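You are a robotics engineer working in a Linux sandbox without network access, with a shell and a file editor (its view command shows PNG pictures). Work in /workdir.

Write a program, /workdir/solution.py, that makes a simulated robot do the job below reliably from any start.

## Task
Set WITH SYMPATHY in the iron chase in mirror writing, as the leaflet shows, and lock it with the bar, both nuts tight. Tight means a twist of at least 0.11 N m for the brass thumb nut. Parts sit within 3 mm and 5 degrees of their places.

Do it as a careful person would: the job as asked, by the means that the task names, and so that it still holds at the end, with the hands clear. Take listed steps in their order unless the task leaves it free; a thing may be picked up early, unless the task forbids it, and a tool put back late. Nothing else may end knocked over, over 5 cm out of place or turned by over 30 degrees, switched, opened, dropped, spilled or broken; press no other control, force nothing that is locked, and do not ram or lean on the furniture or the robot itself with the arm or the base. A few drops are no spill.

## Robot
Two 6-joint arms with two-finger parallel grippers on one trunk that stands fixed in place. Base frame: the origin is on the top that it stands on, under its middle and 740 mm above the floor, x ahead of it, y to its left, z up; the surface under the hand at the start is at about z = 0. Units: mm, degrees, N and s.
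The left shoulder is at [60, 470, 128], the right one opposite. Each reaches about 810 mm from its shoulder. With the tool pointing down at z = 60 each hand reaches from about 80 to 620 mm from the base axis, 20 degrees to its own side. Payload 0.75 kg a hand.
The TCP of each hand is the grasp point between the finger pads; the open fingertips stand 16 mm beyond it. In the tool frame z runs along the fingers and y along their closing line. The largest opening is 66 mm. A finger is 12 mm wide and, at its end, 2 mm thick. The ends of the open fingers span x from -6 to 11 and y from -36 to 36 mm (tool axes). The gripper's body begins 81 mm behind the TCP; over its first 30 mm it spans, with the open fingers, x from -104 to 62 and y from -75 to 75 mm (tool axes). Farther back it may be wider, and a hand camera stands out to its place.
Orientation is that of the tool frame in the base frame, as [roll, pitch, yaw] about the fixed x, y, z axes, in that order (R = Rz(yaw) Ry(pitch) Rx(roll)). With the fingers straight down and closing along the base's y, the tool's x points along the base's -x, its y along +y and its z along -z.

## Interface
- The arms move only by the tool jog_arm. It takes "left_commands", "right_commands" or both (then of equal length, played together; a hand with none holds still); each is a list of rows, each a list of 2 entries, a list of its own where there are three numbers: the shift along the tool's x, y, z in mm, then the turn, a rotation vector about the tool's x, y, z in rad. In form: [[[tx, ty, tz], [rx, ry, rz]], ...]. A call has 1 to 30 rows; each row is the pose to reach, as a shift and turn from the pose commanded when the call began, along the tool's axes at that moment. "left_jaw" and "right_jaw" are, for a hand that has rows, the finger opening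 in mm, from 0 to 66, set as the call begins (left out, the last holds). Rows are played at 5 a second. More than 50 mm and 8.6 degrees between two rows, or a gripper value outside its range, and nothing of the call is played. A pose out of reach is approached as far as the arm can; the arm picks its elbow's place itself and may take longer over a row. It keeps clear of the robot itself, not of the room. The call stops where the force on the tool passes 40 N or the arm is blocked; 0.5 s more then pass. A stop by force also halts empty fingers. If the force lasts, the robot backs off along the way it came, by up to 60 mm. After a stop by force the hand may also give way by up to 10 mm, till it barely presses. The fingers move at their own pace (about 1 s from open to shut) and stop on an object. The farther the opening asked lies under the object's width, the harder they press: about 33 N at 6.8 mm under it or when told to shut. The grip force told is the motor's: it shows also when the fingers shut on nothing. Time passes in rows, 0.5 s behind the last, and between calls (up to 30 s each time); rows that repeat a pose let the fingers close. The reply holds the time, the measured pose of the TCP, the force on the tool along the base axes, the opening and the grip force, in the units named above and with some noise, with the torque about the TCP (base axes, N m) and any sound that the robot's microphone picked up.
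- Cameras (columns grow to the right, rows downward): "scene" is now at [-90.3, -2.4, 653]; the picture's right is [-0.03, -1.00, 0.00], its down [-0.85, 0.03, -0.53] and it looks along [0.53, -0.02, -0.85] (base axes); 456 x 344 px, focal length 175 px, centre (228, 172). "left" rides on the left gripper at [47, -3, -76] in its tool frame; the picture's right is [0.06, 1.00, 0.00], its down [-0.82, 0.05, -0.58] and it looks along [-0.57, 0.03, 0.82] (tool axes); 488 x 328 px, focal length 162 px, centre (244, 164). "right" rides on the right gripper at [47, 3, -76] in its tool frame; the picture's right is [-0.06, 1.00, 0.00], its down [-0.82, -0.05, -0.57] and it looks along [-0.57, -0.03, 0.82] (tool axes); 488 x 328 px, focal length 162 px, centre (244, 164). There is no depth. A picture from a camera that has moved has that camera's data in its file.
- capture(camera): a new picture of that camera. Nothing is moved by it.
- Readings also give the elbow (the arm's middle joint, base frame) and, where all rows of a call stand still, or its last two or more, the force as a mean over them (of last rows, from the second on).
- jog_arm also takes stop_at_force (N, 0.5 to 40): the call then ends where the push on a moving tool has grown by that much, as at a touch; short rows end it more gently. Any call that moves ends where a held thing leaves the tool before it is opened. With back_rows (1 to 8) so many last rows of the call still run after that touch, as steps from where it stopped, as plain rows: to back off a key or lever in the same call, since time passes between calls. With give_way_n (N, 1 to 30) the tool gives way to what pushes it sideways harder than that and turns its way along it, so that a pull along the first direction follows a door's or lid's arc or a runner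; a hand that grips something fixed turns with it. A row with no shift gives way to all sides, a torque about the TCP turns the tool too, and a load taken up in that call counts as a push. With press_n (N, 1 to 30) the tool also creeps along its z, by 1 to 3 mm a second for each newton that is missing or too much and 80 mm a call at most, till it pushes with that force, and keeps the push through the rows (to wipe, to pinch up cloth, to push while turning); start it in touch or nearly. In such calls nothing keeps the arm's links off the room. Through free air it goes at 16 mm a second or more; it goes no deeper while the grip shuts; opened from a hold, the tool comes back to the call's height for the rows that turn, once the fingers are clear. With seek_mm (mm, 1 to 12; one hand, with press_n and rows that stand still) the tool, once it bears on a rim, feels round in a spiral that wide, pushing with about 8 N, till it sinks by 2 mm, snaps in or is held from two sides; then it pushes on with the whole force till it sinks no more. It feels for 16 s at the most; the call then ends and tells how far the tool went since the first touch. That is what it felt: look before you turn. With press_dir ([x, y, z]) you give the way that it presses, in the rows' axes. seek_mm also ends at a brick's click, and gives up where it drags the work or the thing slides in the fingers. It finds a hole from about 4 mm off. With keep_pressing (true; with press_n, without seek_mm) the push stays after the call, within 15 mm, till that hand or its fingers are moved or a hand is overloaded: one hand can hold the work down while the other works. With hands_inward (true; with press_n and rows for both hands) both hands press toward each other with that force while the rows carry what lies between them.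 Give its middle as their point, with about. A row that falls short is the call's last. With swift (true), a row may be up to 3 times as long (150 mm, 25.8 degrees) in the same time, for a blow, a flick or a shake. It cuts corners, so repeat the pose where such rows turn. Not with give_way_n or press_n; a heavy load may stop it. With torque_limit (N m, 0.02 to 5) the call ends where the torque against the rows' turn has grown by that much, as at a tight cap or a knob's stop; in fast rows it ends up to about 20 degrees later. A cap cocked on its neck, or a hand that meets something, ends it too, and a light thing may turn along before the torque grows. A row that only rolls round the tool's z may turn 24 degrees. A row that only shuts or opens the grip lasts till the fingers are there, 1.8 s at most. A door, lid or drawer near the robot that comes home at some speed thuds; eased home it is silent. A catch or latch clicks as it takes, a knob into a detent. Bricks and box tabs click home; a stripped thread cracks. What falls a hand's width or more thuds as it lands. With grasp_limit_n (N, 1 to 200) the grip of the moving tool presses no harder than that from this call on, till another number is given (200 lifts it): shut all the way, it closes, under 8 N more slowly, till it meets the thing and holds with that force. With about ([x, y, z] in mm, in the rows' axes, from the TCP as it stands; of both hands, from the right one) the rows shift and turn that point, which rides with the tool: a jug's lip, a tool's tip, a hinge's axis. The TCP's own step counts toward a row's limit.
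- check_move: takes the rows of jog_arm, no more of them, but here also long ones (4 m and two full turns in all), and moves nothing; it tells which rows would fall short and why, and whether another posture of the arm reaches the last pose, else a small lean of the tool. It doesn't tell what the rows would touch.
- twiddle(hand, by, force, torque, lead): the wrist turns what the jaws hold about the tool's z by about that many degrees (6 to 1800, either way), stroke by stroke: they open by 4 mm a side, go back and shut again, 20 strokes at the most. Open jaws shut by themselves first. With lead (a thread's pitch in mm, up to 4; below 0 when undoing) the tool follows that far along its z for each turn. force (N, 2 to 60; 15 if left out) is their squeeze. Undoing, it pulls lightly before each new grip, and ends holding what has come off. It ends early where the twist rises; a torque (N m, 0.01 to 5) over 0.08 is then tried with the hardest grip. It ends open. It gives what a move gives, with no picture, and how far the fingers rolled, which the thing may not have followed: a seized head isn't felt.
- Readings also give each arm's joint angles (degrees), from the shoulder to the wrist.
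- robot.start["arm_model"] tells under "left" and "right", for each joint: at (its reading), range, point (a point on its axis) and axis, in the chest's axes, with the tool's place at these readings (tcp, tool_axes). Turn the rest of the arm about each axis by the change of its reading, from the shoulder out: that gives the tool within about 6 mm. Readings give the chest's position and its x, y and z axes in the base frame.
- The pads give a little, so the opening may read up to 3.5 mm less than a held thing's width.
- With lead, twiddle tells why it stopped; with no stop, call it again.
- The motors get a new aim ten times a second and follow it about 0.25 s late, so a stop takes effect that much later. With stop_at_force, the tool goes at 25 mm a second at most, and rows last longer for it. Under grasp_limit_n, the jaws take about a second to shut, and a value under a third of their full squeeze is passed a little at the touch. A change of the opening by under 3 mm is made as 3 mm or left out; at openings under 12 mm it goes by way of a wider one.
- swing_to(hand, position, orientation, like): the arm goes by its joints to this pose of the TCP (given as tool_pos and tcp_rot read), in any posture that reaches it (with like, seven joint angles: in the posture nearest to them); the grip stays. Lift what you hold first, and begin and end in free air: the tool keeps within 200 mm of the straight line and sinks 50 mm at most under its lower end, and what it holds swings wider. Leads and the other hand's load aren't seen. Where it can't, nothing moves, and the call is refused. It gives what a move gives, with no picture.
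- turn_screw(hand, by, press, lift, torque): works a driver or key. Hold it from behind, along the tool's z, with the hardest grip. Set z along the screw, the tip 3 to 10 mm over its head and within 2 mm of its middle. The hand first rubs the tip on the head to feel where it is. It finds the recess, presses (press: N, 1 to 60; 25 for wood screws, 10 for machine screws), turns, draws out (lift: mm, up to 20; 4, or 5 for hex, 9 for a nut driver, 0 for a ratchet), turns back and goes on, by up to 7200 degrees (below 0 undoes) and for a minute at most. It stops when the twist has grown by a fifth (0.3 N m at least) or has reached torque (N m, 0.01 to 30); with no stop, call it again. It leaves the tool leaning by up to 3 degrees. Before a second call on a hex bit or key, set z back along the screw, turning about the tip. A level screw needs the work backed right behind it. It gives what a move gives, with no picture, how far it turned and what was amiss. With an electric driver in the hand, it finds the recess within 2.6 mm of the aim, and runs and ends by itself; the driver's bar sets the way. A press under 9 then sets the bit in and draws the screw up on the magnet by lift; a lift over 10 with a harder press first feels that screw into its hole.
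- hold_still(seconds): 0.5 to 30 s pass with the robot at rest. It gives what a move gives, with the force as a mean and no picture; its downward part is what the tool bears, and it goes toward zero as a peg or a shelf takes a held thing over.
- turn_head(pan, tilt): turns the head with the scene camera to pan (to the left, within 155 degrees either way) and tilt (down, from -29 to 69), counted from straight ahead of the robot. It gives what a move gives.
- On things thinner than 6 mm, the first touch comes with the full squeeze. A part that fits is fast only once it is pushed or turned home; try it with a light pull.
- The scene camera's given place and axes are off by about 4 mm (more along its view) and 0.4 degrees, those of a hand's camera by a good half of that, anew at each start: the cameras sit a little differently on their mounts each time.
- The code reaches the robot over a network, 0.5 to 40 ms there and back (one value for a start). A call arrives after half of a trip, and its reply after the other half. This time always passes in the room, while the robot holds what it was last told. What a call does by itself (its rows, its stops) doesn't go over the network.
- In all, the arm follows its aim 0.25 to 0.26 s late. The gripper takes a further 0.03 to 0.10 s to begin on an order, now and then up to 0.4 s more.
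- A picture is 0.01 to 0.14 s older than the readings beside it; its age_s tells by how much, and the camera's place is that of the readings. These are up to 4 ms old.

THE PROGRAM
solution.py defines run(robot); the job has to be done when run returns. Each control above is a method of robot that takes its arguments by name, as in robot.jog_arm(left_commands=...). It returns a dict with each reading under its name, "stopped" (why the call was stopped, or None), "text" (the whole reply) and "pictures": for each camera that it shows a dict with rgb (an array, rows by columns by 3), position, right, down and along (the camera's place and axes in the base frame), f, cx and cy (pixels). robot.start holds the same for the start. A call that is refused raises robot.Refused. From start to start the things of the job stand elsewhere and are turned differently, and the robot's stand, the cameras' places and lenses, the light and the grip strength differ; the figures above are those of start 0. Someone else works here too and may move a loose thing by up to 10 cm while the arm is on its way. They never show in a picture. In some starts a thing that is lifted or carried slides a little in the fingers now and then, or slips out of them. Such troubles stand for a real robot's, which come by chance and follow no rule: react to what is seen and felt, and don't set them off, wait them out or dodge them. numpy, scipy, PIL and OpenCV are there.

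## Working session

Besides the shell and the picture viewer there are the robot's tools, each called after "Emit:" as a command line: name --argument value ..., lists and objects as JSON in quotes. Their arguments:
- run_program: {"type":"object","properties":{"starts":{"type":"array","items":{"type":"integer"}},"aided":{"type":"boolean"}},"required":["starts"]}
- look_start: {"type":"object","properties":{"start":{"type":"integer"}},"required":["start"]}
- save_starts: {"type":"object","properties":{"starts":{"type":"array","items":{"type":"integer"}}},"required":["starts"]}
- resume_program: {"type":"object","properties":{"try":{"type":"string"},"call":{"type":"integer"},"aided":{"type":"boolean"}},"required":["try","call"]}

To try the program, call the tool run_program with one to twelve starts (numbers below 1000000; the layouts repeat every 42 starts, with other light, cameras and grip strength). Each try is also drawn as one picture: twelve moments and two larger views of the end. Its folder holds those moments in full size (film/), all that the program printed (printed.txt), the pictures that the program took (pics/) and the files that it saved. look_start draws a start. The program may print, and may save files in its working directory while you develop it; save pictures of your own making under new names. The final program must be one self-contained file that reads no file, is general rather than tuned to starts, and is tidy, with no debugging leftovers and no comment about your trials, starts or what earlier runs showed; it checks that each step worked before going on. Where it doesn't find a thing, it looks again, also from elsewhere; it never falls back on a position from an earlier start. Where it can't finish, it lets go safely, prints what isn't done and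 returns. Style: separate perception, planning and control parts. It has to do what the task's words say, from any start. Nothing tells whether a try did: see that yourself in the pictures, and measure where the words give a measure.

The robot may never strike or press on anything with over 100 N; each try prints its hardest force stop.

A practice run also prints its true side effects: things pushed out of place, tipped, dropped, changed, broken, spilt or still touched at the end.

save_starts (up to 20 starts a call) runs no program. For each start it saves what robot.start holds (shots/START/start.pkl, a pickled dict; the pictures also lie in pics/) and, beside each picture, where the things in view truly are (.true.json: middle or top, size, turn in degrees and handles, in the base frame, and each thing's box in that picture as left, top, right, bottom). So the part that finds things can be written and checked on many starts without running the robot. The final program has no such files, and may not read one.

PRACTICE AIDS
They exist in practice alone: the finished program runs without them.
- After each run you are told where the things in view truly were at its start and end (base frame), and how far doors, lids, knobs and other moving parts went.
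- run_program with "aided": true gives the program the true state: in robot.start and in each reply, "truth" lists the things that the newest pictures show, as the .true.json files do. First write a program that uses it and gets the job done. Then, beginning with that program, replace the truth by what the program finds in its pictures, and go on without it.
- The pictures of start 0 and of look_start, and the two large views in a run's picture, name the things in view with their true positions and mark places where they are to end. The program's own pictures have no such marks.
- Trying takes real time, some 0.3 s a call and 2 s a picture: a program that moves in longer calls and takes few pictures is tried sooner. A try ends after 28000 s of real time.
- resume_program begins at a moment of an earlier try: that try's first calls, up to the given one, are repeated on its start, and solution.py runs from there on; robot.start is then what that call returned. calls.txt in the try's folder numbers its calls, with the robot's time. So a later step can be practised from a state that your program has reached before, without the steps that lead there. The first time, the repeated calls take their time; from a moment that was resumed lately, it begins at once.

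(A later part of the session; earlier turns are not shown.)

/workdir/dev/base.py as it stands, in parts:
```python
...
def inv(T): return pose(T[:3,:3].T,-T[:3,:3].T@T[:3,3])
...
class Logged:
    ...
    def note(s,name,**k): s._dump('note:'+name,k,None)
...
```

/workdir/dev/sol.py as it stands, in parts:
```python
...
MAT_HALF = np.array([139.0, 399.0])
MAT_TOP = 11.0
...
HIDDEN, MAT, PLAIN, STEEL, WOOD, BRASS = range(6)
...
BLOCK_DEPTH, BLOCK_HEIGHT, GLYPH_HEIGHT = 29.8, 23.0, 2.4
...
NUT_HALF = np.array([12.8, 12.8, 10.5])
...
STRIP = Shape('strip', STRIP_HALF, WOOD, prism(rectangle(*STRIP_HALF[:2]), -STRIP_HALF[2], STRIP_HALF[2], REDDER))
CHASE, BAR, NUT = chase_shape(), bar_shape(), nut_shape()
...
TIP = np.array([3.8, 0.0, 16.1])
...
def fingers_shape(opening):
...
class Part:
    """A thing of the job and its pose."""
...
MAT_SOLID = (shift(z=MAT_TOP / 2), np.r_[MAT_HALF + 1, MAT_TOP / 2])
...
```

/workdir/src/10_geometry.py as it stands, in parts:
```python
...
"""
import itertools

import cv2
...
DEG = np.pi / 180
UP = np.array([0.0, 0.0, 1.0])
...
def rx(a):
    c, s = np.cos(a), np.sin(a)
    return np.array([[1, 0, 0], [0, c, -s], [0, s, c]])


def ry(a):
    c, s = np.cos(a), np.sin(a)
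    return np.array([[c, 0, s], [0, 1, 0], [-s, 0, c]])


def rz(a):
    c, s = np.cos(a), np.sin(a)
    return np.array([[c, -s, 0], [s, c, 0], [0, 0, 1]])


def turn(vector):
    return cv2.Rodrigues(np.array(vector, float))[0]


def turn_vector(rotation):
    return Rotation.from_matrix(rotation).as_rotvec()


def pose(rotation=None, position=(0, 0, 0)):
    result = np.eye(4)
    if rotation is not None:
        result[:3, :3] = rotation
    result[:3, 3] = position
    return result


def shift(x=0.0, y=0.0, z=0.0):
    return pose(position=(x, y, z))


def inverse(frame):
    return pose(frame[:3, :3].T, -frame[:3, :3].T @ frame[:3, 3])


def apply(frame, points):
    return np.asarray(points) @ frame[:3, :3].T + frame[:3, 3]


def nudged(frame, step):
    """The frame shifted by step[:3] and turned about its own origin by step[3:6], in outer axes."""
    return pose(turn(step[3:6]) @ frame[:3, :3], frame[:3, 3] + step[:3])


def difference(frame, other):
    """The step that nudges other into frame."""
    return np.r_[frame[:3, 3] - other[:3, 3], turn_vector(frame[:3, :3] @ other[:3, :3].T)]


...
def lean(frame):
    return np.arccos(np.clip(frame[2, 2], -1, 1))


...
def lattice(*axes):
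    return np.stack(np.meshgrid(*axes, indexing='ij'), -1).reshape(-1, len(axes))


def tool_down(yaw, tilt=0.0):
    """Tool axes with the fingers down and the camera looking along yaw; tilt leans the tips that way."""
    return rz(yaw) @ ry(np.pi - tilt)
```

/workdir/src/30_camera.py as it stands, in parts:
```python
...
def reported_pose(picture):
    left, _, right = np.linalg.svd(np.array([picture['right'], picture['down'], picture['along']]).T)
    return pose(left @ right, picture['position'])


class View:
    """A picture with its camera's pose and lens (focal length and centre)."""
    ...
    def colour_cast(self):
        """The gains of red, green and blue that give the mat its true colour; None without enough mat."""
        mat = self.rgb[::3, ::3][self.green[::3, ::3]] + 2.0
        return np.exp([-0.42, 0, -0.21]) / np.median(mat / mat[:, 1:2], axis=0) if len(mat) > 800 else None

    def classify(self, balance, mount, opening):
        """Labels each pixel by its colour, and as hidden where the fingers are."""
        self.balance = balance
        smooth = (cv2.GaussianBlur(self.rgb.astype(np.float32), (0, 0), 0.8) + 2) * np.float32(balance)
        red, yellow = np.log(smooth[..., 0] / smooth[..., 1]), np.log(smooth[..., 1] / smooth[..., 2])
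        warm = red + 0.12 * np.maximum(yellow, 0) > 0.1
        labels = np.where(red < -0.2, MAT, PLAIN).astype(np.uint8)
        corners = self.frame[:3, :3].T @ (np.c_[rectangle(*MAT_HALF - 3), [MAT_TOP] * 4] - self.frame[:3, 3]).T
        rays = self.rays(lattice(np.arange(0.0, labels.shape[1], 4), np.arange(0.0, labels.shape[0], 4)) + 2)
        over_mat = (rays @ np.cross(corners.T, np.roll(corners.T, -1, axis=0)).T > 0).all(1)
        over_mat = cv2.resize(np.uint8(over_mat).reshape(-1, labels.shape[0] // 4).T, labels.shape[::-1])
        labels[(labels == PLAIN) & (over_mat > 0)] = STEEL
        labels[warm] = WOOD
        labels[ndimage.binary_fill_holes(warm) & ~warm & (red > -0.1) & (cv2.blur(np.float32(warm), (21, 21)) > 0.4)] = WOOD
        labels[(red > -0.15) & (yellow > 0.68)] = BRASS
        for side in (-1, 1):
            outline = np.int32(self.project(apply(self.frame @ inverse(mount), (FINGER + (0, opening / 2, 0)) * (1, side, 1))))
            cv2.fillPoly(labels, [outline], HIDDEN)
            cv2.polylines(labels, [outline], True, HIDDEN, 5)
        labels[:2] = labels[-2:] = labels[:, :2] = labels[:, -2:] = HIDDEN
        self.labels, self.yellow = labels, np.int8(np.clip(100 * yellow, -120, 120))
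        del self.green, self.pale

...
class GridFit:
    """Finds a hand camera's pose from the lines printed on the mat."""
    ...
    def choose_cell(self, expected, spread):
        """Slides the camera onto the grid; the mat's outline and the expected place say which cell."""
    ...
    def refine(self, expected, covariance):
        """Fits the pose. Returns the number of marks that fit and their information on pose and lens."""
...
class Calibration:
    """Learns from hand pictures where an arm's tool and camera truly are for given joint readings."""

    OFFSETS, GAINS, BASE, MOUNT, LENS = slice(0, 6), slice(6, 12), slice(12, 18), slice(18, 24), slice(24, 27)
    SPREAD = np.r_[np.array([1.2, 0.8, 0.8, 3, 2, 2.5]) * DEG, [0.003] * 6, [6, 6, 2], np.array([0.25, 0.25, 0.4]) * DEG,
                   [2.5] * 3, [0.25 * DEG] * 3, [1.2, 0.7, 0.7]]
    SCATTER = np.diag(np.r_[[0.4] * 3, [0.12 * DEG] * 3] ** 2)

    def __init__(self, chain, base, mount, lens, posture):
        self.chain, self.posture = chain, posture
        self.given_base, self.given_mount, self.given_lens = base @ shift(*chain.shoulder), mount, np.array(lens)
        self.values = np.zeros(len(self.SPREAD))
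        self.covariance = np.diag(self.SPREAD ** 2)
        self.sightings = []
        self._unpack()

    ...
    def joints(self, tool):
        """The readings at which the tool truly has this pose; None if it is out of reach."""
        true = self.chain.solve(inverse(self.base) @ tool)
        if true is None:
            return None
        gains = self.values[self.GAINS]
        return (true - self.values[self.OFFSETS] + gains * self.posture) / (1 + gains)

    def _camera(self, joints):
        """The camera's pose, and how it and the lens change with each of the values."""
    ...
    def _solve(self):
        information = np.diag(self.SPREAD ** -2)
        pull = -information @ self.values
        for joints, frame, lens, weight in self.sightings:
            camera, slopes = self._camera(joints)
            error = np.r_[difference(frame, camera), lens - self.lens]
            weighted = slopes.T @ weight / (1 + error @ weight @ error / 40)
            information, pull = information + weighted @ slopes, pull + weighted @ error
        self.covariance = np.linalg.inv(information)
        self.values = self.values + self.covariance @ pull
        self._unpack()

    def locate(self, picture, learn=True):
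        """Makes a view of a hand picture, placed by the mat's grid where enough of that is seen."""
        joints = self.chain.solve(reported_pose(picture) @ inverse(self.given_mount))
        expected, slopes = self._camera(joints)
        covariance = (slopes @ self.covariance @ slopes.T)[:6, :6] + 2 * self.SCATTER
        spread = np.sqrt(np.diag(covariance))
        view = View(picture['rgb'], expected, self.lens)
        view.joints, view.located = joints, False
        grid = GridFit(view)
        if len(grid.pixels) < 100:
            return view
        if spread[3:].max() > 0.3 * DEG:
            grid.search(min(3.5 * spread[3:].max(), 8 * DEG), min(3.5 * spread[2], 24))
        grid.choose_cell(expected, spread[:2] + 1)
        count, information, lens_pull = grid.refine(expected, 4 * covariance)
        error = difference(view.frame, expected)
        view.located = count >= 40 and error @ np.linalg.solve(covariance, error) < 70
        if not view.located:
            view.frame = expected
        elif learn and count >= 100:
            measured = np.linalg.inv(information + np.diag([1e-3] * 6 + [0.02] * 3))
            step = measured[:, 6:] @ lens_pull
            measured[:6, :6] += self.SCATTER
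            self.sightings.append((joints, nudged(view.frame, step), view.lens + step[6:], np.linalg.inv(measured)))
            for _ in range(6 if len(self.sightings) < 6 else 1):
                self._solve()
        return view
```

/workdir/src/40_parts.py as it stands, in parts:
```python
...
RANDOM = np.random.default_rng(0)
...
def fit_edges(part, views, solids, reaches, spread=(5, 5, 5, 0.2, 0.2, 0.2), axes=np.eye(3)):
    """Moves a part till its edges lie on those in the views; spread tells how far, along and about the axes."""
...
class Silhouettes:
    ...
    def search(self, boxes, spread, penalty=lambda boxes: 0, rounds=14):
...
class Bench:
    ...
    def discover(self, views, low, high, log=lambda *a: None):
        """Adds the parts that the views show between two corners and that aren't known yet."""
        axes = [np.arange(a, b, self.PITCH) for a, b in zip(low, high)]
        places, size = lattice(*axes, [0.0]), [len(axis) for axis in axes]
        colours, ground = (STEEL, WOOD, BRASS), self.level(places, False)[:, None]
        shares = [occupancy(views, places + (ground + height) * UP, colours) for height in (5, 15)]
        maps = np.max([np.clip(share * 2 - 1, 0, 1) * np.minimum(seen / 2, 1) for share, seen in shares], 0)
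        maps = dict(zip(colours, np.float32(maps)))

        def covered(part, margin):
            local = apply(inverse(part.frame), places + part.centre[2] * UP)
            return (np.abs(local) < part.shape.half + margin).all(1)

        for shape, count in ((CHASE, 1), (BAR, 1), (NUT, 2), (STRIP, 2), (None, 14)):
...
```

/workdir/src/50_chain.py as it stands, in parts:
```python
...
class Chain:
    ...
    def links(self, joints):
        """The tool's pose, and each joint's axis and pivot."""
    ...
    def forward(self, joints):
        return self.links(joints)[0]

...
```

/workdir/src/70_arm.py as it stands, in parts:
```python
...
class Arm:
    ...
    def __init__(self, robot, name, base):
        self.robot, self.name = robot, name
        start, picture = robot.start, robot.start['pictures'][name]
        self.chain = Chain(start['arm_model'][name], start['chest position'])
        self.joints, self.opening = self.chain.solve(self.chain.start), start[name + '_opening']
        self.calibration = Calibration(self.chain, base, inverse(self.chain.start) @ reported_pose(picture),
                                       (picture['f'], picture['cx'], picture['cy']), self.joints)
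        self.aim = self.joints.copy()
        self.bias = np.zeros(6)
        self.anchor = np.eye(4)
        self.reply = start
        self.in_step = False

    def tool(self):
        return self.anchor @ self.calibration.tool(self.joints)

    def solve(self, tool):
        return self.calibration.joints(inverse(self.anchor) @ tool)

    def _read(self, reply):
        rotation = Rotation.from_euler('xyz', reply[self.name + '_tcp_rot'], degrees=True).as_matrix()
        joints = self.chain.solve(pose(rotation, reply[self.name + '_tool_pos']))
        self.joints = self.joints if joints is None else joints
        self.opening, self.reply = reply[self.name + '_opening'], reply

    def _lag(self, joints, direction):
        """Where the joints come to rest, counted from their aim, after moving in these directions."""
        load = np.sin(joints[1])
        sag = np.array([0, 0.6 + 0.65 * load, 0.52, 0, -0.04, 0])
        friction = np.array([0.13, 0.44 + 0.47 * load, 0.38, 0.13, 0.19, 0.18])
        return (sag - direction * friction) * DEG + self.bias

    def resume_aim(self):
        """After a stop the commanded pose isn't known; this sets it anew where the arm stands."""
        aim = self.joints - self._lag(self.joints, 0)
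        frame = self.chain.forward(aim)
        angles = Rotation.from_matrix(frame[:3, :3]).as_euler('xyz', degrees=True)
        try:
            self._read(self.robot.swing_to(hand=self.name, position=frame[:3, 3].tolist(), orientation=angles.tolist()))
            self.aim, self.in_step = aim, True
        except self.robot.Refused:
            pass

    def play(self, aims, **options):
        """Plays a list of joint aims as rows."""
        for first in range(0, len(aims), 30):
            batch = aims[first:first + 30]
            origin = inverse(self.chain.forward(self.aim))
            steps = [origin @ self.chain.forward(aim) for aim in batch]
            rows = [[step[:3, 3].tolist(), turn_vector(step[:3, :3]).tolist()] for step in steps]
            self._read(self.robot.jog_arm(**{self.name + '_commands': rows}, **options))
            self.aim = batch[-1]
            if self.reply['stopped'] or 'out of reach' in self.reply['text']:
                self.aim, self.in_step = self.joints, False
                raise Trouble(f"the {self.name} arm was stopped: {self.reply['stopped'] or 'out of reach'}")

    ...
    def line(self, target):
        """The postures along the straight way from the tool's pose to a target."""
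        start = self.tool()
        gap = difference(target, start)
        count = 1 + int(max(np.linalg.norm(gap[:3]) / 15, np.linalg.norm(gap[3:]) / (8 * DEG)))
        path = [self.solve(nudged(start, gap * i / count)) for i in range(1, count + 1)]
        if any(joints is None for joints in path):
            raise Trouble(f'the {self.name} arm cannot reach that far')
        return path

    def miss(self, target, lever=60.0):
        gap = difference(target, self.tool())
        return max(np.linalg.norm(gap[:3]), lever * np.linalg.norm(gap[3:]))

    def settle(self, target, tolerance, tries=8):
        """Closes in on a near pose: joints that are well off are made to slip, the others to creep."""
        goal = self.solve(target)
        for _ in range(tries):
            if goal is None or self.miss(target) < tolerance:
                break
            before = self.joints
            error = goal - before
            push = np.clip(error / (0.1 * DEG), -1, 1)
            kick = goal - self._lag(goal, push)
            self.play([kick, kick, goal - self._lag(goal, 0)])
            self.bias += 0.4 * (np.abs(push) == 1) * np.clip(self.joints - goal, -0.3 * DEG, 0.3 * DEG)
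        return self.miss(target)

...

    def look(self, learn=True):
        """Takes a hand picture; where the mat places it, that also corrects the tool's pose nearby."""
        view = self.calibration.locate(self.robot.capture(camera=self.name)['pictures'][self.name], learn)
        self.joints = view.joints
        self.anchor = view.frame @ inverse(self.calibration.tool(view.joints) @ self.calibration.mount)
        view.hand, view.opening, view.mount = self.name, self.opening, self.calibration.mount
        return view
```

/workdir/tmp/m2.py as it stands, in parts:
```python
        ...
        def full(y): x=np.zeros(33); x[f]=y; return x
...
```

```bash
cd /workdir; python3 - <<'E'
s=open('src/50_chain.py').read()
i=s.index("    def solve(self, tool):")
s=s[:i]+'''    def solve(self, tools):
        """The postures for one or many tool poses; not a number where a pose is out of reach."""
        upper, fore, hand = self.lengths
        x, y, z = np.moveaxis(tools[..., :3, 3] - hand * tools[..., :3, 2] - self.shoulder, -1, 0)
        bend = (x * x + y * y + z * z - upper ** 2 - fore ** 2) / (2 * upper * fore)
        waist, elbow = np.arctan2(y, x), np.arccos(np.where(np.abs(bend) > 1, np.nan, bend))
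        shoulder = np.arctan2(np.hypot(x, y), z) - np.arctan2(fore * np.sin(elbow), upper + fore * bend)
        first, second, third = np.moveaxis(tools[..., :3, :3], -2, 0)
        for_waist, for_pitch = waist[..., None], (shoulder + elbow)[..., None]
        ahead = np.cos(for_waist) * first + np.sin(for_waist) * second
        aside = np.cos(for_waist) * second - np.sin(for_waist) * first
        under = np.cos(for_pitch) * ahead - np.sin(for_pitch) * third
        along = np.sin(for_pitch) * ahead + np.cos(for_pitch) * third
        return np.stack([waist, shoulder, elbow, np.arctan2(aside[..., 2], under[..., 2]),
                         np.arccos(np.clip(along[..., 2], -1, 1)), np.arctan2(along[..., 1], -along[..., 0])], -1)

    def slack(self, joints):
        """How far postures are from the joints' limits, a stretched elbow and a straight wrist."""
        low = np.maximum(self.limits[0], np.array([-120, -180, 12, -100, 12, -180]) * DEG)
        high = np.minimum(self.limits[1], np.array([120, 180, 180, 100, 180, 180]) * DEG)
        return np.nan_to_num(np.minimum(joints - low, high - joints).min(-1), nan=-np.pi)
'''
open('src/50_chain.py','w').write(s)

s=open('src/30_camera.py').read()
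s=s.replace('''        """The readings at which the tool truly has this pose; None if it is out of reach."""
        true = self.chain.solve(inverse(self.base) @ tool)
        if true is None:
            return None
        gains = self.values[self.GAINS]
''','''        """The readings at which the tool truly has this pose."""
        true, gains = self.chain.solve(inverse(self.base) @ tool), self.values[self.GAINS]
''')
s=s.replace("        self.sightings = []\n","        self.sightings, self.finger_sightings, self.casts = [], [], []\n")
s=s.replace('''        self.covariance = np.linalg.inv(information)
        self.values''','''        for fingers, weight in self.finger_sightings:
            seen = self.mount @ fingers
            slopes = np.zeros((6, len(self.values)))
            slopes[:, self.MOUNT] = np.eye(6)
            slopes[:3, 21:24] = np.cross(np.eye(3), seen[:3, 3] - self.mount[:3, 3]).T
            information = information + slopes.T @ weight @ slopes
            pull = pull + slopes.T @ weight @ difference(np.eye(4), seen)
        self.covariance = np.linalg.inv(information)
        self.values''')
i=s.index("    def locate(self")
s=s[:i]+'''    def _find_fingers(self, view, opening):
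        """Learns how the camera sits on the hand from the outline of the empty fingers."""
        inside = View(view.rgb, self.mount, self.lens)
        inside.labels, inside.balance = np.full(view.rgb.shape[:2], PLAIN), np.ones(3)
        reaches = (2.5, 1.5) if self.finger_sightings else (14, 10, 6, 4, 2.5, 1.5)
        fingers = fit_edges(Part(fingers_shape(opening), np.eye(4)), [inside], [], reaches, [4] * 3 + [0.4 * DEG] * 3)
        if fingers.match > 0.6:
            scatter = 0.3 * np.linalg.pinv(fingers.information) + np.diag([0.3] * 3 + [0.8 * DEG] * 3) ** 2
            self.finger_sightings.append((inverse(self.mount) @ fingers.frame, np.linalg.inv(scatter)))
            self._solve()

    def _place(self, view, covariance, learn):
        spread, expected = np.sqrt(np.diag(covariance)), view.frame
        grid = GridFit(view)
        if len(grid.pixels) < 100:
            return False
        if spread[3:].max() > 0.3 * DEG:
            grid.search(min(3.5 * spread[3:].max(), 8 * DEG), min(3.5 * spread[2], 24))
        grid.choose_cell(expected, spread[:2] + 1)
        count, information, lens_pull = grid.refine(expected, 4 * covariance)
        error = difference(view.frame, expected)
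        if count < 40 or error @ np.linalg.solve(covariance, error) > 70:
            view.frame = expected
            return False
        if learn and count >= 100 and len(self.sightings) < 45:
            measured = np.linalg.inv(information + np.diag([1e-3] * 6 + [0.02] * 3))
            step = measured[:, 6:] @ lens_pull
            measured[:6, :6] += self.SCATTER
            self.sightings.append((view.joints, nudged(view.frame, step), view.lens + step[6:], np.linalg.inv(measured)))
            for _ in range(6 if len(self.sightings) < 6 else 1):
                self._solve()
        return True

    def locate(self, picture, opening, learn=True):
        """Makes a labelled view of a hand picture, placed by the mat's grid where enough of that is seen."""
        view = View(picture['rgb'], None, self.lens)
        if learn and opening > 45 and len(self.finger_sightings) < 12:
            self._find_fingers(view, opening)
        view.joints = self.chain.solve(reported_pose(picture) @ inverse(self.given_mount))
        view.frame, slopes = self._camera(view.joints)
        view.located = self._place(view, (slopes @ self.covariance @ slopes.T)[:6, :6] + 2 * self.SCATTER, learn)
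        self.casts += [cast for cast in [view.colour_cast()] if cast is not None]
        view.classify(np.median(self.casts or [np.ones(3)], axis=0), self.mount, opening)
        return view
'''
s=s.replace("labels[(red > -0.15) & (yellow > 0.68)] = BRASS","labels[(red > -0.15) & (yellow > 0.68 - 0.002 * np.maximum(smooth[..., 1] - 160, 0))] = BRASS")
s=s.replace("[6, 6, 2]","[8, 8, 2]")
open('src/30_camera.py','w').write(s)
s=open('src/40_parts.py').read()
s=s.replace("for height in (5, 15)]","for height in (5, 12, 19)]")
open('src/40_parts.py','w').write(s)
E
cat > src/60_plan.py <<'E'


SAFE_HEIGHT = 60.0
NEVER = np.inf
Grasp = collections.namedtuple('Grasp', 'hold width cost')
Pick = collections.namedtuple('Pick', 'cost arm grasp opening')
Move = collections.namedtuple('Move', 'cost part pick target rest')


def box_points(low, high, spacing, radius):
    """Points on a box's surface, each with the room that it needs."""
    points = lattice(*[np.linspace(a, b, int(np.ceil((b - a) / spacing)) + 1) for a, b in zip(low, high)])
    points = points[(np.isclose(points, low) | np.isclose(points, high)).any(1)]
    return np.c_[points, np.full(len(points), radius)]


@functools.lru_cache
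def hand_points(opening):
    """The fingers at an opening, and the rail, camera, bracket and wrist behind them, in tool axes."""
    half = opening / 2
    finger = [box_points((-1.25 - 0.36 * back, half + 0.1 * back, TIP[2] - back),
                         (8.85 + 0.3 * back, half + 2 + 0.45 * back, TIP[2] - back + 1e-3), 4 + back / 4, back / 25)
              for back in (0, 3, 6, 10, 15, 20, 26, 33, 41, 50, 62)]
    finger = np.vstack(finger + [box_points((-28, half + 8, -81), (29, half + 40, -47), 20, 4)])
    body = [((-25, -77, -110), (25, 77, -81)), ((25, -25, -100), (65, 25, -76)),
            ((-110, -30, -150), (-55, 30, -102)), ((-40, -50, -220), (40, 50, -110))]
    return np.vstack([finger, finger * (1, -1, 1, 1)] + [box_points(low, high, 22, 6) for low, high in body])


def load_points(shape, held):
    points = box_points(-shape.half, shape.half, 12, 0)
    return np.c_[apply(held, points[:, :3]), points[:, 3]]


def clearance(tool, points, solids):
    """The least room between points that ride on the tool and the table or one of the solids."""
    places = apply(tool, points[:, :3])
    least, low, high = (places[:, 2] - points[:, 3]).min(), places.min(0) - 20, places.max(0) + 20
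    for frame, half in solids:
        extent = np.abs(frame[:3, :3]) @ half
        if (frame[:3, 3] + extent > low).all() and (frame[:3, 3] - extent < high).all():
            beyond = np.abs((places - frame[:3, 3]) @ frame[:3, :3]) - half
            least = min(least, (np.linalg.norm(np.maximum(beyond, 0), axis=1) - points[:, 3]).min())
    return least


def grasp_at(tip, closing, approach, width, cost):
    return Grasp(pose(np.c_[np.cross(closing, approach), closing, approach], tip) @ shift(*-TIP), width, cost)


def shallow_grasps(shape, axis, top, depth, pitches):
    """Grasps from above whose fingertips reach just so deep, as the chase's walls allow no more."""
    return [grasp_at((top - depth + 5 * abs(np.sin(pitch))) * UP, sign * np.eye(3)[axis],
                     turn(pitch * np.eye(3)[axis]) @ -UP, 2 * shape.half[axis], (pitch / (25 * DEG)) ** 2)
            for pitch in np.array(pitches) * DEG for sign in (-1, 1)]


def setting_grasps(shape):
    """The grasps in which a part can be put in its place."""
    if shape is NUT:
        return [grasp_at((NUT_HALF[2] - 15) * UP, rz(yaw)[:, 1], -UP, 2 * NUT_HALF[0], 0)._replace(
            hold=pose(rz(yaw) @ ry(np.pi), (NUT_HALF[2] - 15 + TIP[2]) * UP) @ shift(-1.5))
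            for yaw in np.arange(0, 360, 30) * DEG]
    if shape in (STRIP, BAR):
        return shallow_grasps(shape, 0, shape.half[2], 7, (0, -12, 12, -24, 24))
    return shallow_grasps(shape, 1, shape.half[2] - GLYPH_HEIGHT, 6.3, (0, -10, 10, -20, 20, -30, 30))


def carrying_grasps(shape):
    """Grasps through a part's middle from all round it."""
    if shape is NUT:
        closings, tip = [(rz(yaw)[:, 0], 2 * NUT_HALF[0], 0) for yaw in np.arange(0, 180, 30) * DEG], 3 * UP
    else:
        axes = (0, 2) if shape in (STRIP, BAR) else (0, 1, 2)
        closings, tip = [(np.eye(3)[axis], 2 * shape.half[axis], axis == 2) for axis in axes], -UP
    return [grasp_at(tip, sign * closing, turn(angle * closing) @ (np.array([1.0, 0, 0]) if closing[2] else -UP), width, cost)
            for closing, width, cost in closings for sign in (-1, 1) for angle in np.arange(0, 360, 10) * DEG]


def backed_off(tools, height=SAFE_HEIGHT + 18):
    """The poses from which the tool comes in along its fingers, and from which its camera sees the goal."""
    tips = tools[..., 2, 3] + tools[..., 2, :3] @ TIP
    result = np.array(tools)
    result[..., :3, 3] -= tools[..., :3, 2] * 48
    result[..., 2, 3] += np.maximum(height - tips + 48 * tools[..., 2, 2], 0)
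    return result


class Planner:
    """Chooses grasps, resting places, ways and viewpoints that the arms reach and that touch nothing."""

    def __init__(self, bench, arms, base):
        self.bench, self.arms, self.base = bench, arms, base
        self.failures = []
        leaflet = shift(160, -40) @ pose(ry(14 * DEG)) @ shift(60, 0, 130), np.array([60, 240, 150])
        self.fixtures = [MAT_SOLID, leaflet, (base @ shift(z=300), np.array([50, 50, 300]))]
        self.fixtures += [(shift(47, y, MAT_TOP + 4), np.array([3.5, 3.5, 4])) for y in (-152, 152)]
        for arm in arms:
            foot = base @ shift(*arm.chain.shoulder[:2])
            self.fixtures += [(foot @ pose(rz(yaw * DEG)), np.array([101, 42, 16])) for yaw in (0, 45, 90, 135)]
            self.fixtures += [(foot @ pose(rz(yaw * DEG)), np.array([58, 45, 160])) for yaw in (0, 60, 120)]

    def obstacles(self, *but):
        return self.fixtures + [solid for part in self.bench.parts if part not in but for solid in part.solids()]

    def strain(self, arm, tools):
        """What it costs an arm to work at these poses; infinite where it can't."""
        slack = np.minimum(arm.chain.slack(arm.solve(tools)), arm.chain.slack(arm.solve(backed_off(tools))))
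        tilt = np.arccos(np.clip(-tools[..., 2, 2], -1, 1))
        wrist = tools[..., :2, 3] - 130 * tools[..., :2, 2]
        crowding = sum(np.exp((160 - np.linalg.norm(wrist - column[:2, 3], axis=-1)) / 30)
                       for column in (self.base, arm.calibration.shoulder))
        cost = 3 * np.exp(-np.maximum(slack, 0) / (7 * DEG)) + (tilt / (30 * DEG)) ** 2 + np.minimum(crowding, 5)
        for failed_arm, failed in self.failures:
            if failed_arm is arm:
                apart = np.linalg.norm((tools - failed)[..., :3, :] * (40, 40, 40, 1), axis=(-2, -1))
                cost = cost + 3 * np.exp(-(apart / 25) ** 2)
        return np.where((slack > 2 * DEG) & (tilt < 52 * DEG), cost, NEVER)

    def _arc(self, arm, start, end, points):
        """Postures from one to another, lifted where the hand or its load would sink on the way."""
        postures = np.linspace(start, end, 2 + int(np.abs(end - start)[:5].max() / (6 * DEG) + abs(end - start)[5] / (20 * DEG)))
        tools = np.array([arm.tool_at(joints) for joints in postures])
        lowest = (tools[:, 2, :3] @ points[:, :3].T).min(1) + tools[:, 2, 3]
        tools[1:-1, 2, 3] += np.maximum(min(SAFE_HEIGHT + 15, max(lowest[0], lowest[-1], SAFE_HEIGHT)) - lowest[1:-1], 0)
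        return list(arm.solve(tools[1:]))

    def route(self, arm, start, goal, load=None, carried=None, before=(), after=()):
        """A free way from a posture to a tool pose, or None; the robot is asked about the whole trip."""
        points = hand_points(66) if load is None else np.vstack([hand_points(50), load])
        solids, end = self.obstacles(carried), arm.solve(goal)
        ends = [arm.tool_at(start), goal]
        raised = [shift(z=max(150 - tool[2, 3], 0)) @ tool for tool in ends]
        central = [shift(x=np.clip(-10 - tool[0, 3], -110, 130)) @ tool for tool in raised]
        for vias in ([], raised, central, central[:1], central[1:]):
            stops = [start] + [arm.solve(tool) for tool in vias] + [end]
            if arm.chain.slack(np.array(stops[1:])).min() <= 0:
                continue
            path = [joints for a, b in zip(stops, stops[1:]) for joints in self._arc(arm, a, b, points)]
            if (arm.chain.slack(np.array(path)).min() > -4 * DEG
                    and all(clearance(arm.tool_at(joints), points, solids) > 3 for joints in path[:-1])
                    and arm.permits([*before, *path, *after])):
                return path
        return None

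    def _pick(self, part, arm, grasp, cost):
        """The pick with the widest opening that leaves the fingers room, or None."""
        tool, solids = part.frame @ grasp.hold, self.obstacles(part)
        shut = clearance(tool, hand_points(round(grasp.width)), solids)
        for spare in (14, 9, 6) if shut > 1 else ():
            room = min(shut, clearance(tool, hand_points(round(grasp.width + spare)), solids))
            if room > (1 if spare == 6 else min(shut - 0.5, 2.5)):
                return Pick(cost + 3 * np.exp(-room / 1.5) + (14 - spare) / 10, arm, grasp, round(grasp.width + spare))
        return None

    def _picks(self, part, grasps, extra=None):
        tools, picks = part.frame @ np.array([grasp.hold for grasp in grasps]), []
        for arm in self.arms:
            costs = self.strain(arm, tools) + [grasp.cost for grasp in grasps] + (extra[arm] if extra else 0)
            picks += [self._pick(part, arm, grasps[index], costs[index]) for index in np.nonzero(costs < NEVER)[0]]
        return sorted(filter(None, picks), key=lambda pick: pick.cost)

    def _workable(self, move):
        arm, hold = move.pick.arm, move.pick.grasp.hold
        take, leave = move.part.frame @ hold, move.target @ hold
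        above, load = arm.solve(backed_off(take)), load_points(move.part.shape, inverse(hold))
        there = self.route(arm, arm.joints, backed_off(take), after=[arm.solve(take)])
        return there is not None and self.route(arm, above, shift(z=55) @ leave, load, move.part, there,
                                                [arm.solve(leave)]) is not None

    def _setting_costs(self, shape, goals):
        """For each arm and setting grasp, the cheapest of the goals and its cost."""
        grasps = setting_grasps(shape)
        tools = np.array(goals)[:, None] @ np.array([grasp.hold for grasp in grasps])
        free = np.array([[clearance(tool, hand_points(40), self.fixtures) > 2 for tool in row] for row in tools])
        costs = {arm: np.where(free, self.strain(arm, tools), NEVER) for arm in self.arms}
        return grasps, {arm: cost.min(0) for arm, cost in costs.items()}, {arm: cost.argmin(0) for arm, cost in costs.items()}

    def direct(self, part, goals):
        """A move that takes a part straight to one of its goals, or None."""
        grasps, costs, best = self._setting_costs(part.shape, goals)
        for pick in self._picks(part, grasps, costs)[:8]:
            index = next(index for index, grasp in enumerate(grasps) if grasp is pick.grasp)
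            move = Move(pick.cost, part, pick, goals[best[pick.arm][index]], None)
            if self._workable(move):
                return move
        return None

    def _free_spots(self, part):
        """Places on the mat with room round them, and a cost for how crowded each is."""
        spots = lattice(np.arange(-115.0, 116, 23), np.arange(-375.0, 376, 25), [MAT_TOP + 6])
        room = (MAT_HALF + 25 - np.abs(spots[:, :2])).min(1)
        for frame, half in self.obstacles(part)[1:]:
            room = np.minimum(room, np.linalg.norm(np.maximum(np.abs(apply(inverse(frame), spots)) - half, 0), axis=1))
        return spots[room > 26] * (1, 1, 0), 4 * np.exp((26 - room[room > 26]) / 14)

    def _releases(self, part, picks, stance):
        """Ways to hold a part on or nearly on a face so that it settles there: cost, pick and its rotation."""
        half, releases = part.shape.half, []
        for pick in picks:
            closing = stance @ pick.grasp.hold[:3, 1]
            footing = 7 if part.shape is NUT else np.abs(np.cross(stance.T @ UP, pick.grasp.hold[:3, 1])) @ half
            steadiness = np.arctan2(footing, np.abs(stance[2]) @ half) - 15 * DEG
            for tilt in np.array([0, -10, 10, -20, 20] if footing < 30 else [0]) * DEG:
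                rotation = turn(tilt * closing) @ stance
                slant = np.arccos(np.clip(-(rotation @ pick.grasp.hold[:3, 2])[2], -1, 1))
                if abs(tilt) <= max(steadiness, 0) and slant < 46 * DEG and abs(closing[2]) < 0.1:
                    releases.append((pick.cost + (tilt / (14 * DEG)) ** 2, slant, pick, rotation))
        return releases

    def relay(self, part, goals=None):
        """A move that lays a part down elsewhere, upright if it can be, and best where it can then be set."""
        picks = self._picks(part, carrying_grasps(part.shape))
        spots, crowding = self._free_spots(part)
        yaws = np.arange(0, 360, 30) * DEG
        places = np.array([pose(rz(yaw), spot + MAT_TOP * UP) for spot in spots for yaw in yaws])
        ways = np.linalg.norm(places[:, :3, 3] - part.centre, axis=1)
        worth = np.repeat(crowding, len(yaws)) + ways / 400 + 2 * (ways < 30)
        if goals:
            grasps, costs, _ = self._setting_costs(part.shape, goals)
            tools = places[:, None] @ shift(z=part.shape.half[2]) @ np.array([grasp.hold for grasp in grasps])
            onward = [self.strain(arm, tools) + costs[arm] + [grasp.cost for grasp in grasps] for arm in self.arms]
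            worth += np.minimum(np.min(onward, (0, 2)), 15) + np.linalg.norm(places[:, :3, 3] - goals[0][:3, 3], axis=1) / 400
        stances = [np.eye(3)] + [turned(angle) for turned in (ry, rx) for angle in (np.pi / 2, -np.pi / 2)] + [rx(np.pi)]
        for stance in stances[:1] if part.shape is STRIP else stances:
            choices, rest = [], pose(stance, np.abs(stance[2]) @ part.shape.half * UP)
            for cost, _, pick, rotation in self._releases(part, picks, stance):
                release = pose(rotation, np.abs(rotation[2]) @ part.shape.half * UP)
                if part.shape is NUT and stance[2, 2] > 0.9:
                    release[2, 3] -= 5.8 * np.sin(lean(release))
                total = cost + worth + self.strain(pick.arm, places @ release @ pick.grasp.hold)
                choices += [(total[index], pick, places[index], release) for index in np.argsort(total)[:12]]
            solids, asked = self.obstacles(part), 0
            for cost, pick, place, release in sorted(choices, key=lambda choice: choice[0])[:400]:
                move = Move(cost, part, pick, place @ release, place @ rest)
                load = load_points(part.shape, np.eye(4))
                if (cost < NEVER and asked < 12
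                        and clearance(move.target @ pick.grasp.hold, hand_points(round(pick.grasp.width + 10)), solids) > 1.5
                        and clearance(shift(z=3) @ move.target, load, solids[1:]) > 8):
                    asked += 1
                    if self._workable(move):
                        return move
        return None

    def make_room(self, part):
        """A move that takes away a loose neighbour of a part that can't be gripped."""
        near = [other for other in self.bench.parts if other is not part and not other.set and other.shape is not CHASE]
        near.sort(key=lambda other: clearance(part.frame, load_points(part.shape, np.eye(4)) + (0, 0, 0, 0), other.solids()))
        return next(filter(None, map(self.relay, near[:3])), None)

    def viewpoints(self, points, normals, count, heights, tilts, pitch, seen=(), arms=None):
        """Picks arms and tool poses whose pictures together show these bits of surface best."""
        reach = 1.3 * max(heights)
        axes = [np.arange(low - reach, high + reach, pitch) for low, high in zip(points.min(0)[:2], points.max(0)[:2])]
        places = lattice(*axes, heights)
        places = places[(places[:, 0] > -230) & (places[:, 0] < 140)]
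        rotations = [tool_down(yaw, tilt) for yaw in np.arange(0, 360, 30) * DEG for tilt in np.array(tilts) * DEG]
        tools = np.tile(np.array([pose(rotation) for rotation in rotations]), (len(places), 1, 1))
        tools[:, :3, 3] = np.repeat(places, len(rotations), axis=0)
        arms = arms or self.arms
        strains = np.array([self.strain(arm, tools) + 0.5 * arm.parked for arm in arms])
        usable = np.nonzero(strains.min(0) < 6)[0]
        usable = RANDOM.permutation(usable)[:int(1.2e6 / len(points))]
        tools, strain, takers = tools[usable], strains.min(0)[usable], strains.argmin(0)[usable]

        def shown(cameras):
            sight = np.float32(points)[None] - np.float32(cameras[:, None, :3, 3])
            distance = np.linalg.norm(sight, axis=-1)
            x, y, z = np.moveaxis(sight @ np.float32(cameras[:, :3, :3]), -1, 0)
            free = (np.abs(x) < 1.3 * z) & (np.abs(y) < 0.9 * z) & ((y < -0.3 * z) | (np.abs(x) < 0.22 * z + 0.25 * np.maximum(y, 0)))
            facing = np.maximum(-(sight * np.float32(normals)).sum(-1) / distance, 0)
            return free * (facing * 150 / np.maximum(distance, 130)) ** 2

        showing = shown(tools @ np.array([arm.calibration.mount for arm in arms])[takers])
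        need = np.exp(-1.5 * shown(np.array([view.frame for view in seen])).sum(0)) if seen else np.ones(len(points))
        showing, chosen, solids = 1 - np.exp(-1.5 * showing), [], self.obstacles()
        for _ in range(count):
            merit = showing @ np.float32(need) * np.exp(-strain / 12)
            for index in np.argsort(-merit)[:40]:
                arm, strain[index] = arms[takers[index]], NEVER
                if clearance(tools[index], hand_points(66), solids) > 12 and self.route(arm, arm.joints, tools[index]):
                    chosen.append((arm, tools[index]))
                    need = need * (1 - showing[index])
                    break
        return chosen
E
python3 - <<'E'
s=open('/workdir/src/10_geometry.py').read()
s=s.replace("import itertools\n","import collections\nimport functools\nimport itertools\n")
open('/workdir/src/10_geometry.py','w').write(s)
s=open('/workdir/src/70_arm.py').read()
s=s.replace('''        self.in_step = False

    def tool(self):
        return self.anchor @ self.calibration.tool(self.joints)
''','''        self.in_step = self.parked = False

    def tool_at(self, joints):
        return self.anchor @ self.calibration.tool(joints)

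    def tool(self):
        return self.tool_at(self.joints)
''')
s=s.replace("self.joints = self.joints if joints is None else joints","self.joints = self.joints if np.isnan(joints).any() else joints")
s=s.replace('''    def play(self, aims, **options):
        """Plays a list of joint aims as rows."""
        for first in range(0, len(aims), 30):
            batch = aims[first:first + 30]
            origin = inverse(self.chain.forward(self.aim))
            steps = [origin @ self.chain.forward(aim) for aim in batch]
            rows = [[step[:3, 3].tolist(), turn_vector(step[:3, :3]).tolist()] for step in steps]
            self._read(self.robot.jog_arm(**{self.name + '_commands': rows}, **options))
''','''    def _rows(self, aims):
        origin = inverse(self.chain.forward(self.aim))
        steps = [origin @ self.chain.forward(aim) for aim in aims]
        return {self.name + '_commands': [[step[:3, 3].tolist(), turn_vector(step[:3, :3]).tolist()] for step in steps]}

    def permits(self, path):
        """Asks the robot whether the arm stays clear of its own body on a path that comes near it."""
        if min(self.chain.links(joints)[2][-1, 0] for joints in path) > 290:
            return True
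        some = [path[index] for index in np.unique(np.linspace(0, len(path) - 1, 29).round().astype(int))]
        try:
            reply = self.robot.check_move(**self._rows([joints - self._lag(joints, 0) for joints in some]))
        except self.robot.Refused:
            return True
        return 'fall short' not in reply['text']

    def play(self, aims, **options):
        """Plays a list of joint aims as rows."""
        for first in range(0, len(aims), 30):
            batch = aims[first:first + 30]
            self._read(self.robot.jog_arm(**self._rows(batch), **options))
''')
s=s.replace("        if any(joints is None for joints in path):\n","        if self.chain.slack(np.array(path)).min() < -6 * DEG:\n")
s=s.replace("if goal is None or self.miss(target) < tolerance:","if np.isnan(goal).any() or self.miss(target) < tolerance:")
i=s.index("    def look(self")
s=s[:i]+'''    def look(self, learn=True):
        """Takes a hand picture; where the mat places it, that also corrects the tool's pose nearby."""
        picture = self.robot.capture(camera=self.name)['pictures'][self.name]
        view = self.calibration.locate(picture, self.opening, learn)
        self.joints, view.picture = view.joints, picture
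        self.anchor = view.frame @ inverse(self.calibration.tool(view.joints) @ self.calibration.mount)
        self.robot.note('view', hand=self.name, frame=view.frame, lens=view.lens, located=view.located, kind=KIND[0], mount=self.calibration.mount, opening=self.opening)  #dev
        return view
'''
s=s.replace("            self._read(self.robot.swing_to(hand=self.name, position=frame[:3, 3].tolist(), orientation=angles.tolist()))","""            self._read(self.robot.swing_to(hand=self.name, position=frame[:3, 3].tolist(), orientation=angles.tolist()))""")
open('/workdir/src/70_arm.py','w').write(s)
E
grep -n "like" -r dev/base.py | head -3; python3 - <<'E'
import pickle
s=pickle.load(open('/workdir/shots/0/start.pkl','rb')); print(s['arm_model']['left']['at'], s['arm_model']['left']['range'],[k for k in s])
E
```

```text
[53.66, 25.39, 0.0, 55.5, 0.08, 100.04, 53.4] [[-175.0, 175.0], [-104.0, 70.0], [0.0, 0.0], [2.0, 178.0], [-175.0, 175.0], [-105.0, 126.0], [-175.0, 175.0]] ['stopped', 'text', 'clock', 'left_tool_pos', 'left_tcp_rot', 'left_wrist_force', 'left_torque', 'left_opening', 'left_grasp_force', 'left_joint angles', 'left_elbow', 'right_tool_pos', 'right_tcp_rot', 'right_wrist_force', 'right_torque', 'right_opening', 'right_grasp_force', 'right_joint angles', 'right_elbow', 'chest position', 'chest axes', 'head pan, tilt', 'pictures', 'arm_model']
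```

```bash
cd /workdir; ls; wc -l src/*.py dev/*.py; cat dev/build.sh; cat dev/devhead.py
```

```text
dev
pics
runs
shots
solution.py
src
start0
tmp
    94 src/10_geometry.py
   182 src/20_shapes.py
   305 src/30_camera.py
   316 src/40_parts.py
    54 src/50_chain.py
   285 src/60_plan.py
   148 src/70_arm.py
    87 dev/base.py
    64 dev/data.py
     9 dev/devhead.py
    22 dev/e_disc.py
    39 dev/efit.py
    76 dev/grid.py
    14 dev/plot.py
  1056 dev/sol.py
    25 dev/x_bar0.py
    34 dev/x_close.py
    18 dev/x_fine.py
    15 dev/x_nut0.py
    13 dev/x_probe.py
    20 dev/x_push.py
    48 dev/x_survey.py
    21 dev/xlib.py
  2945 total
#!/bin/bash
# build.sh [devmain.py] : solution.py = src/*.py (+ dev main); also dev/sol.py for offline use
cd /workdir; cat src/*.py > dev/sol.py
if [ -n "$1" ]; then cat src/*.py dev/devhead.py "$1" > solution.py; else cat src/*.py > solution.py; fi
python3 -c "import ast;ast.parse(open('solution.py').read())"


import sys, time, pickle
sys.path.insert(0, '/workdir/dev')
from base import Logged
np.set_printoptions(precision=2, suppress=True, linewidth=200)
cv2.setNumThreads(1)
_log = open('dev.txt', 'w', buffering=1)
def say(*a): print(*a, file=_log)
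```

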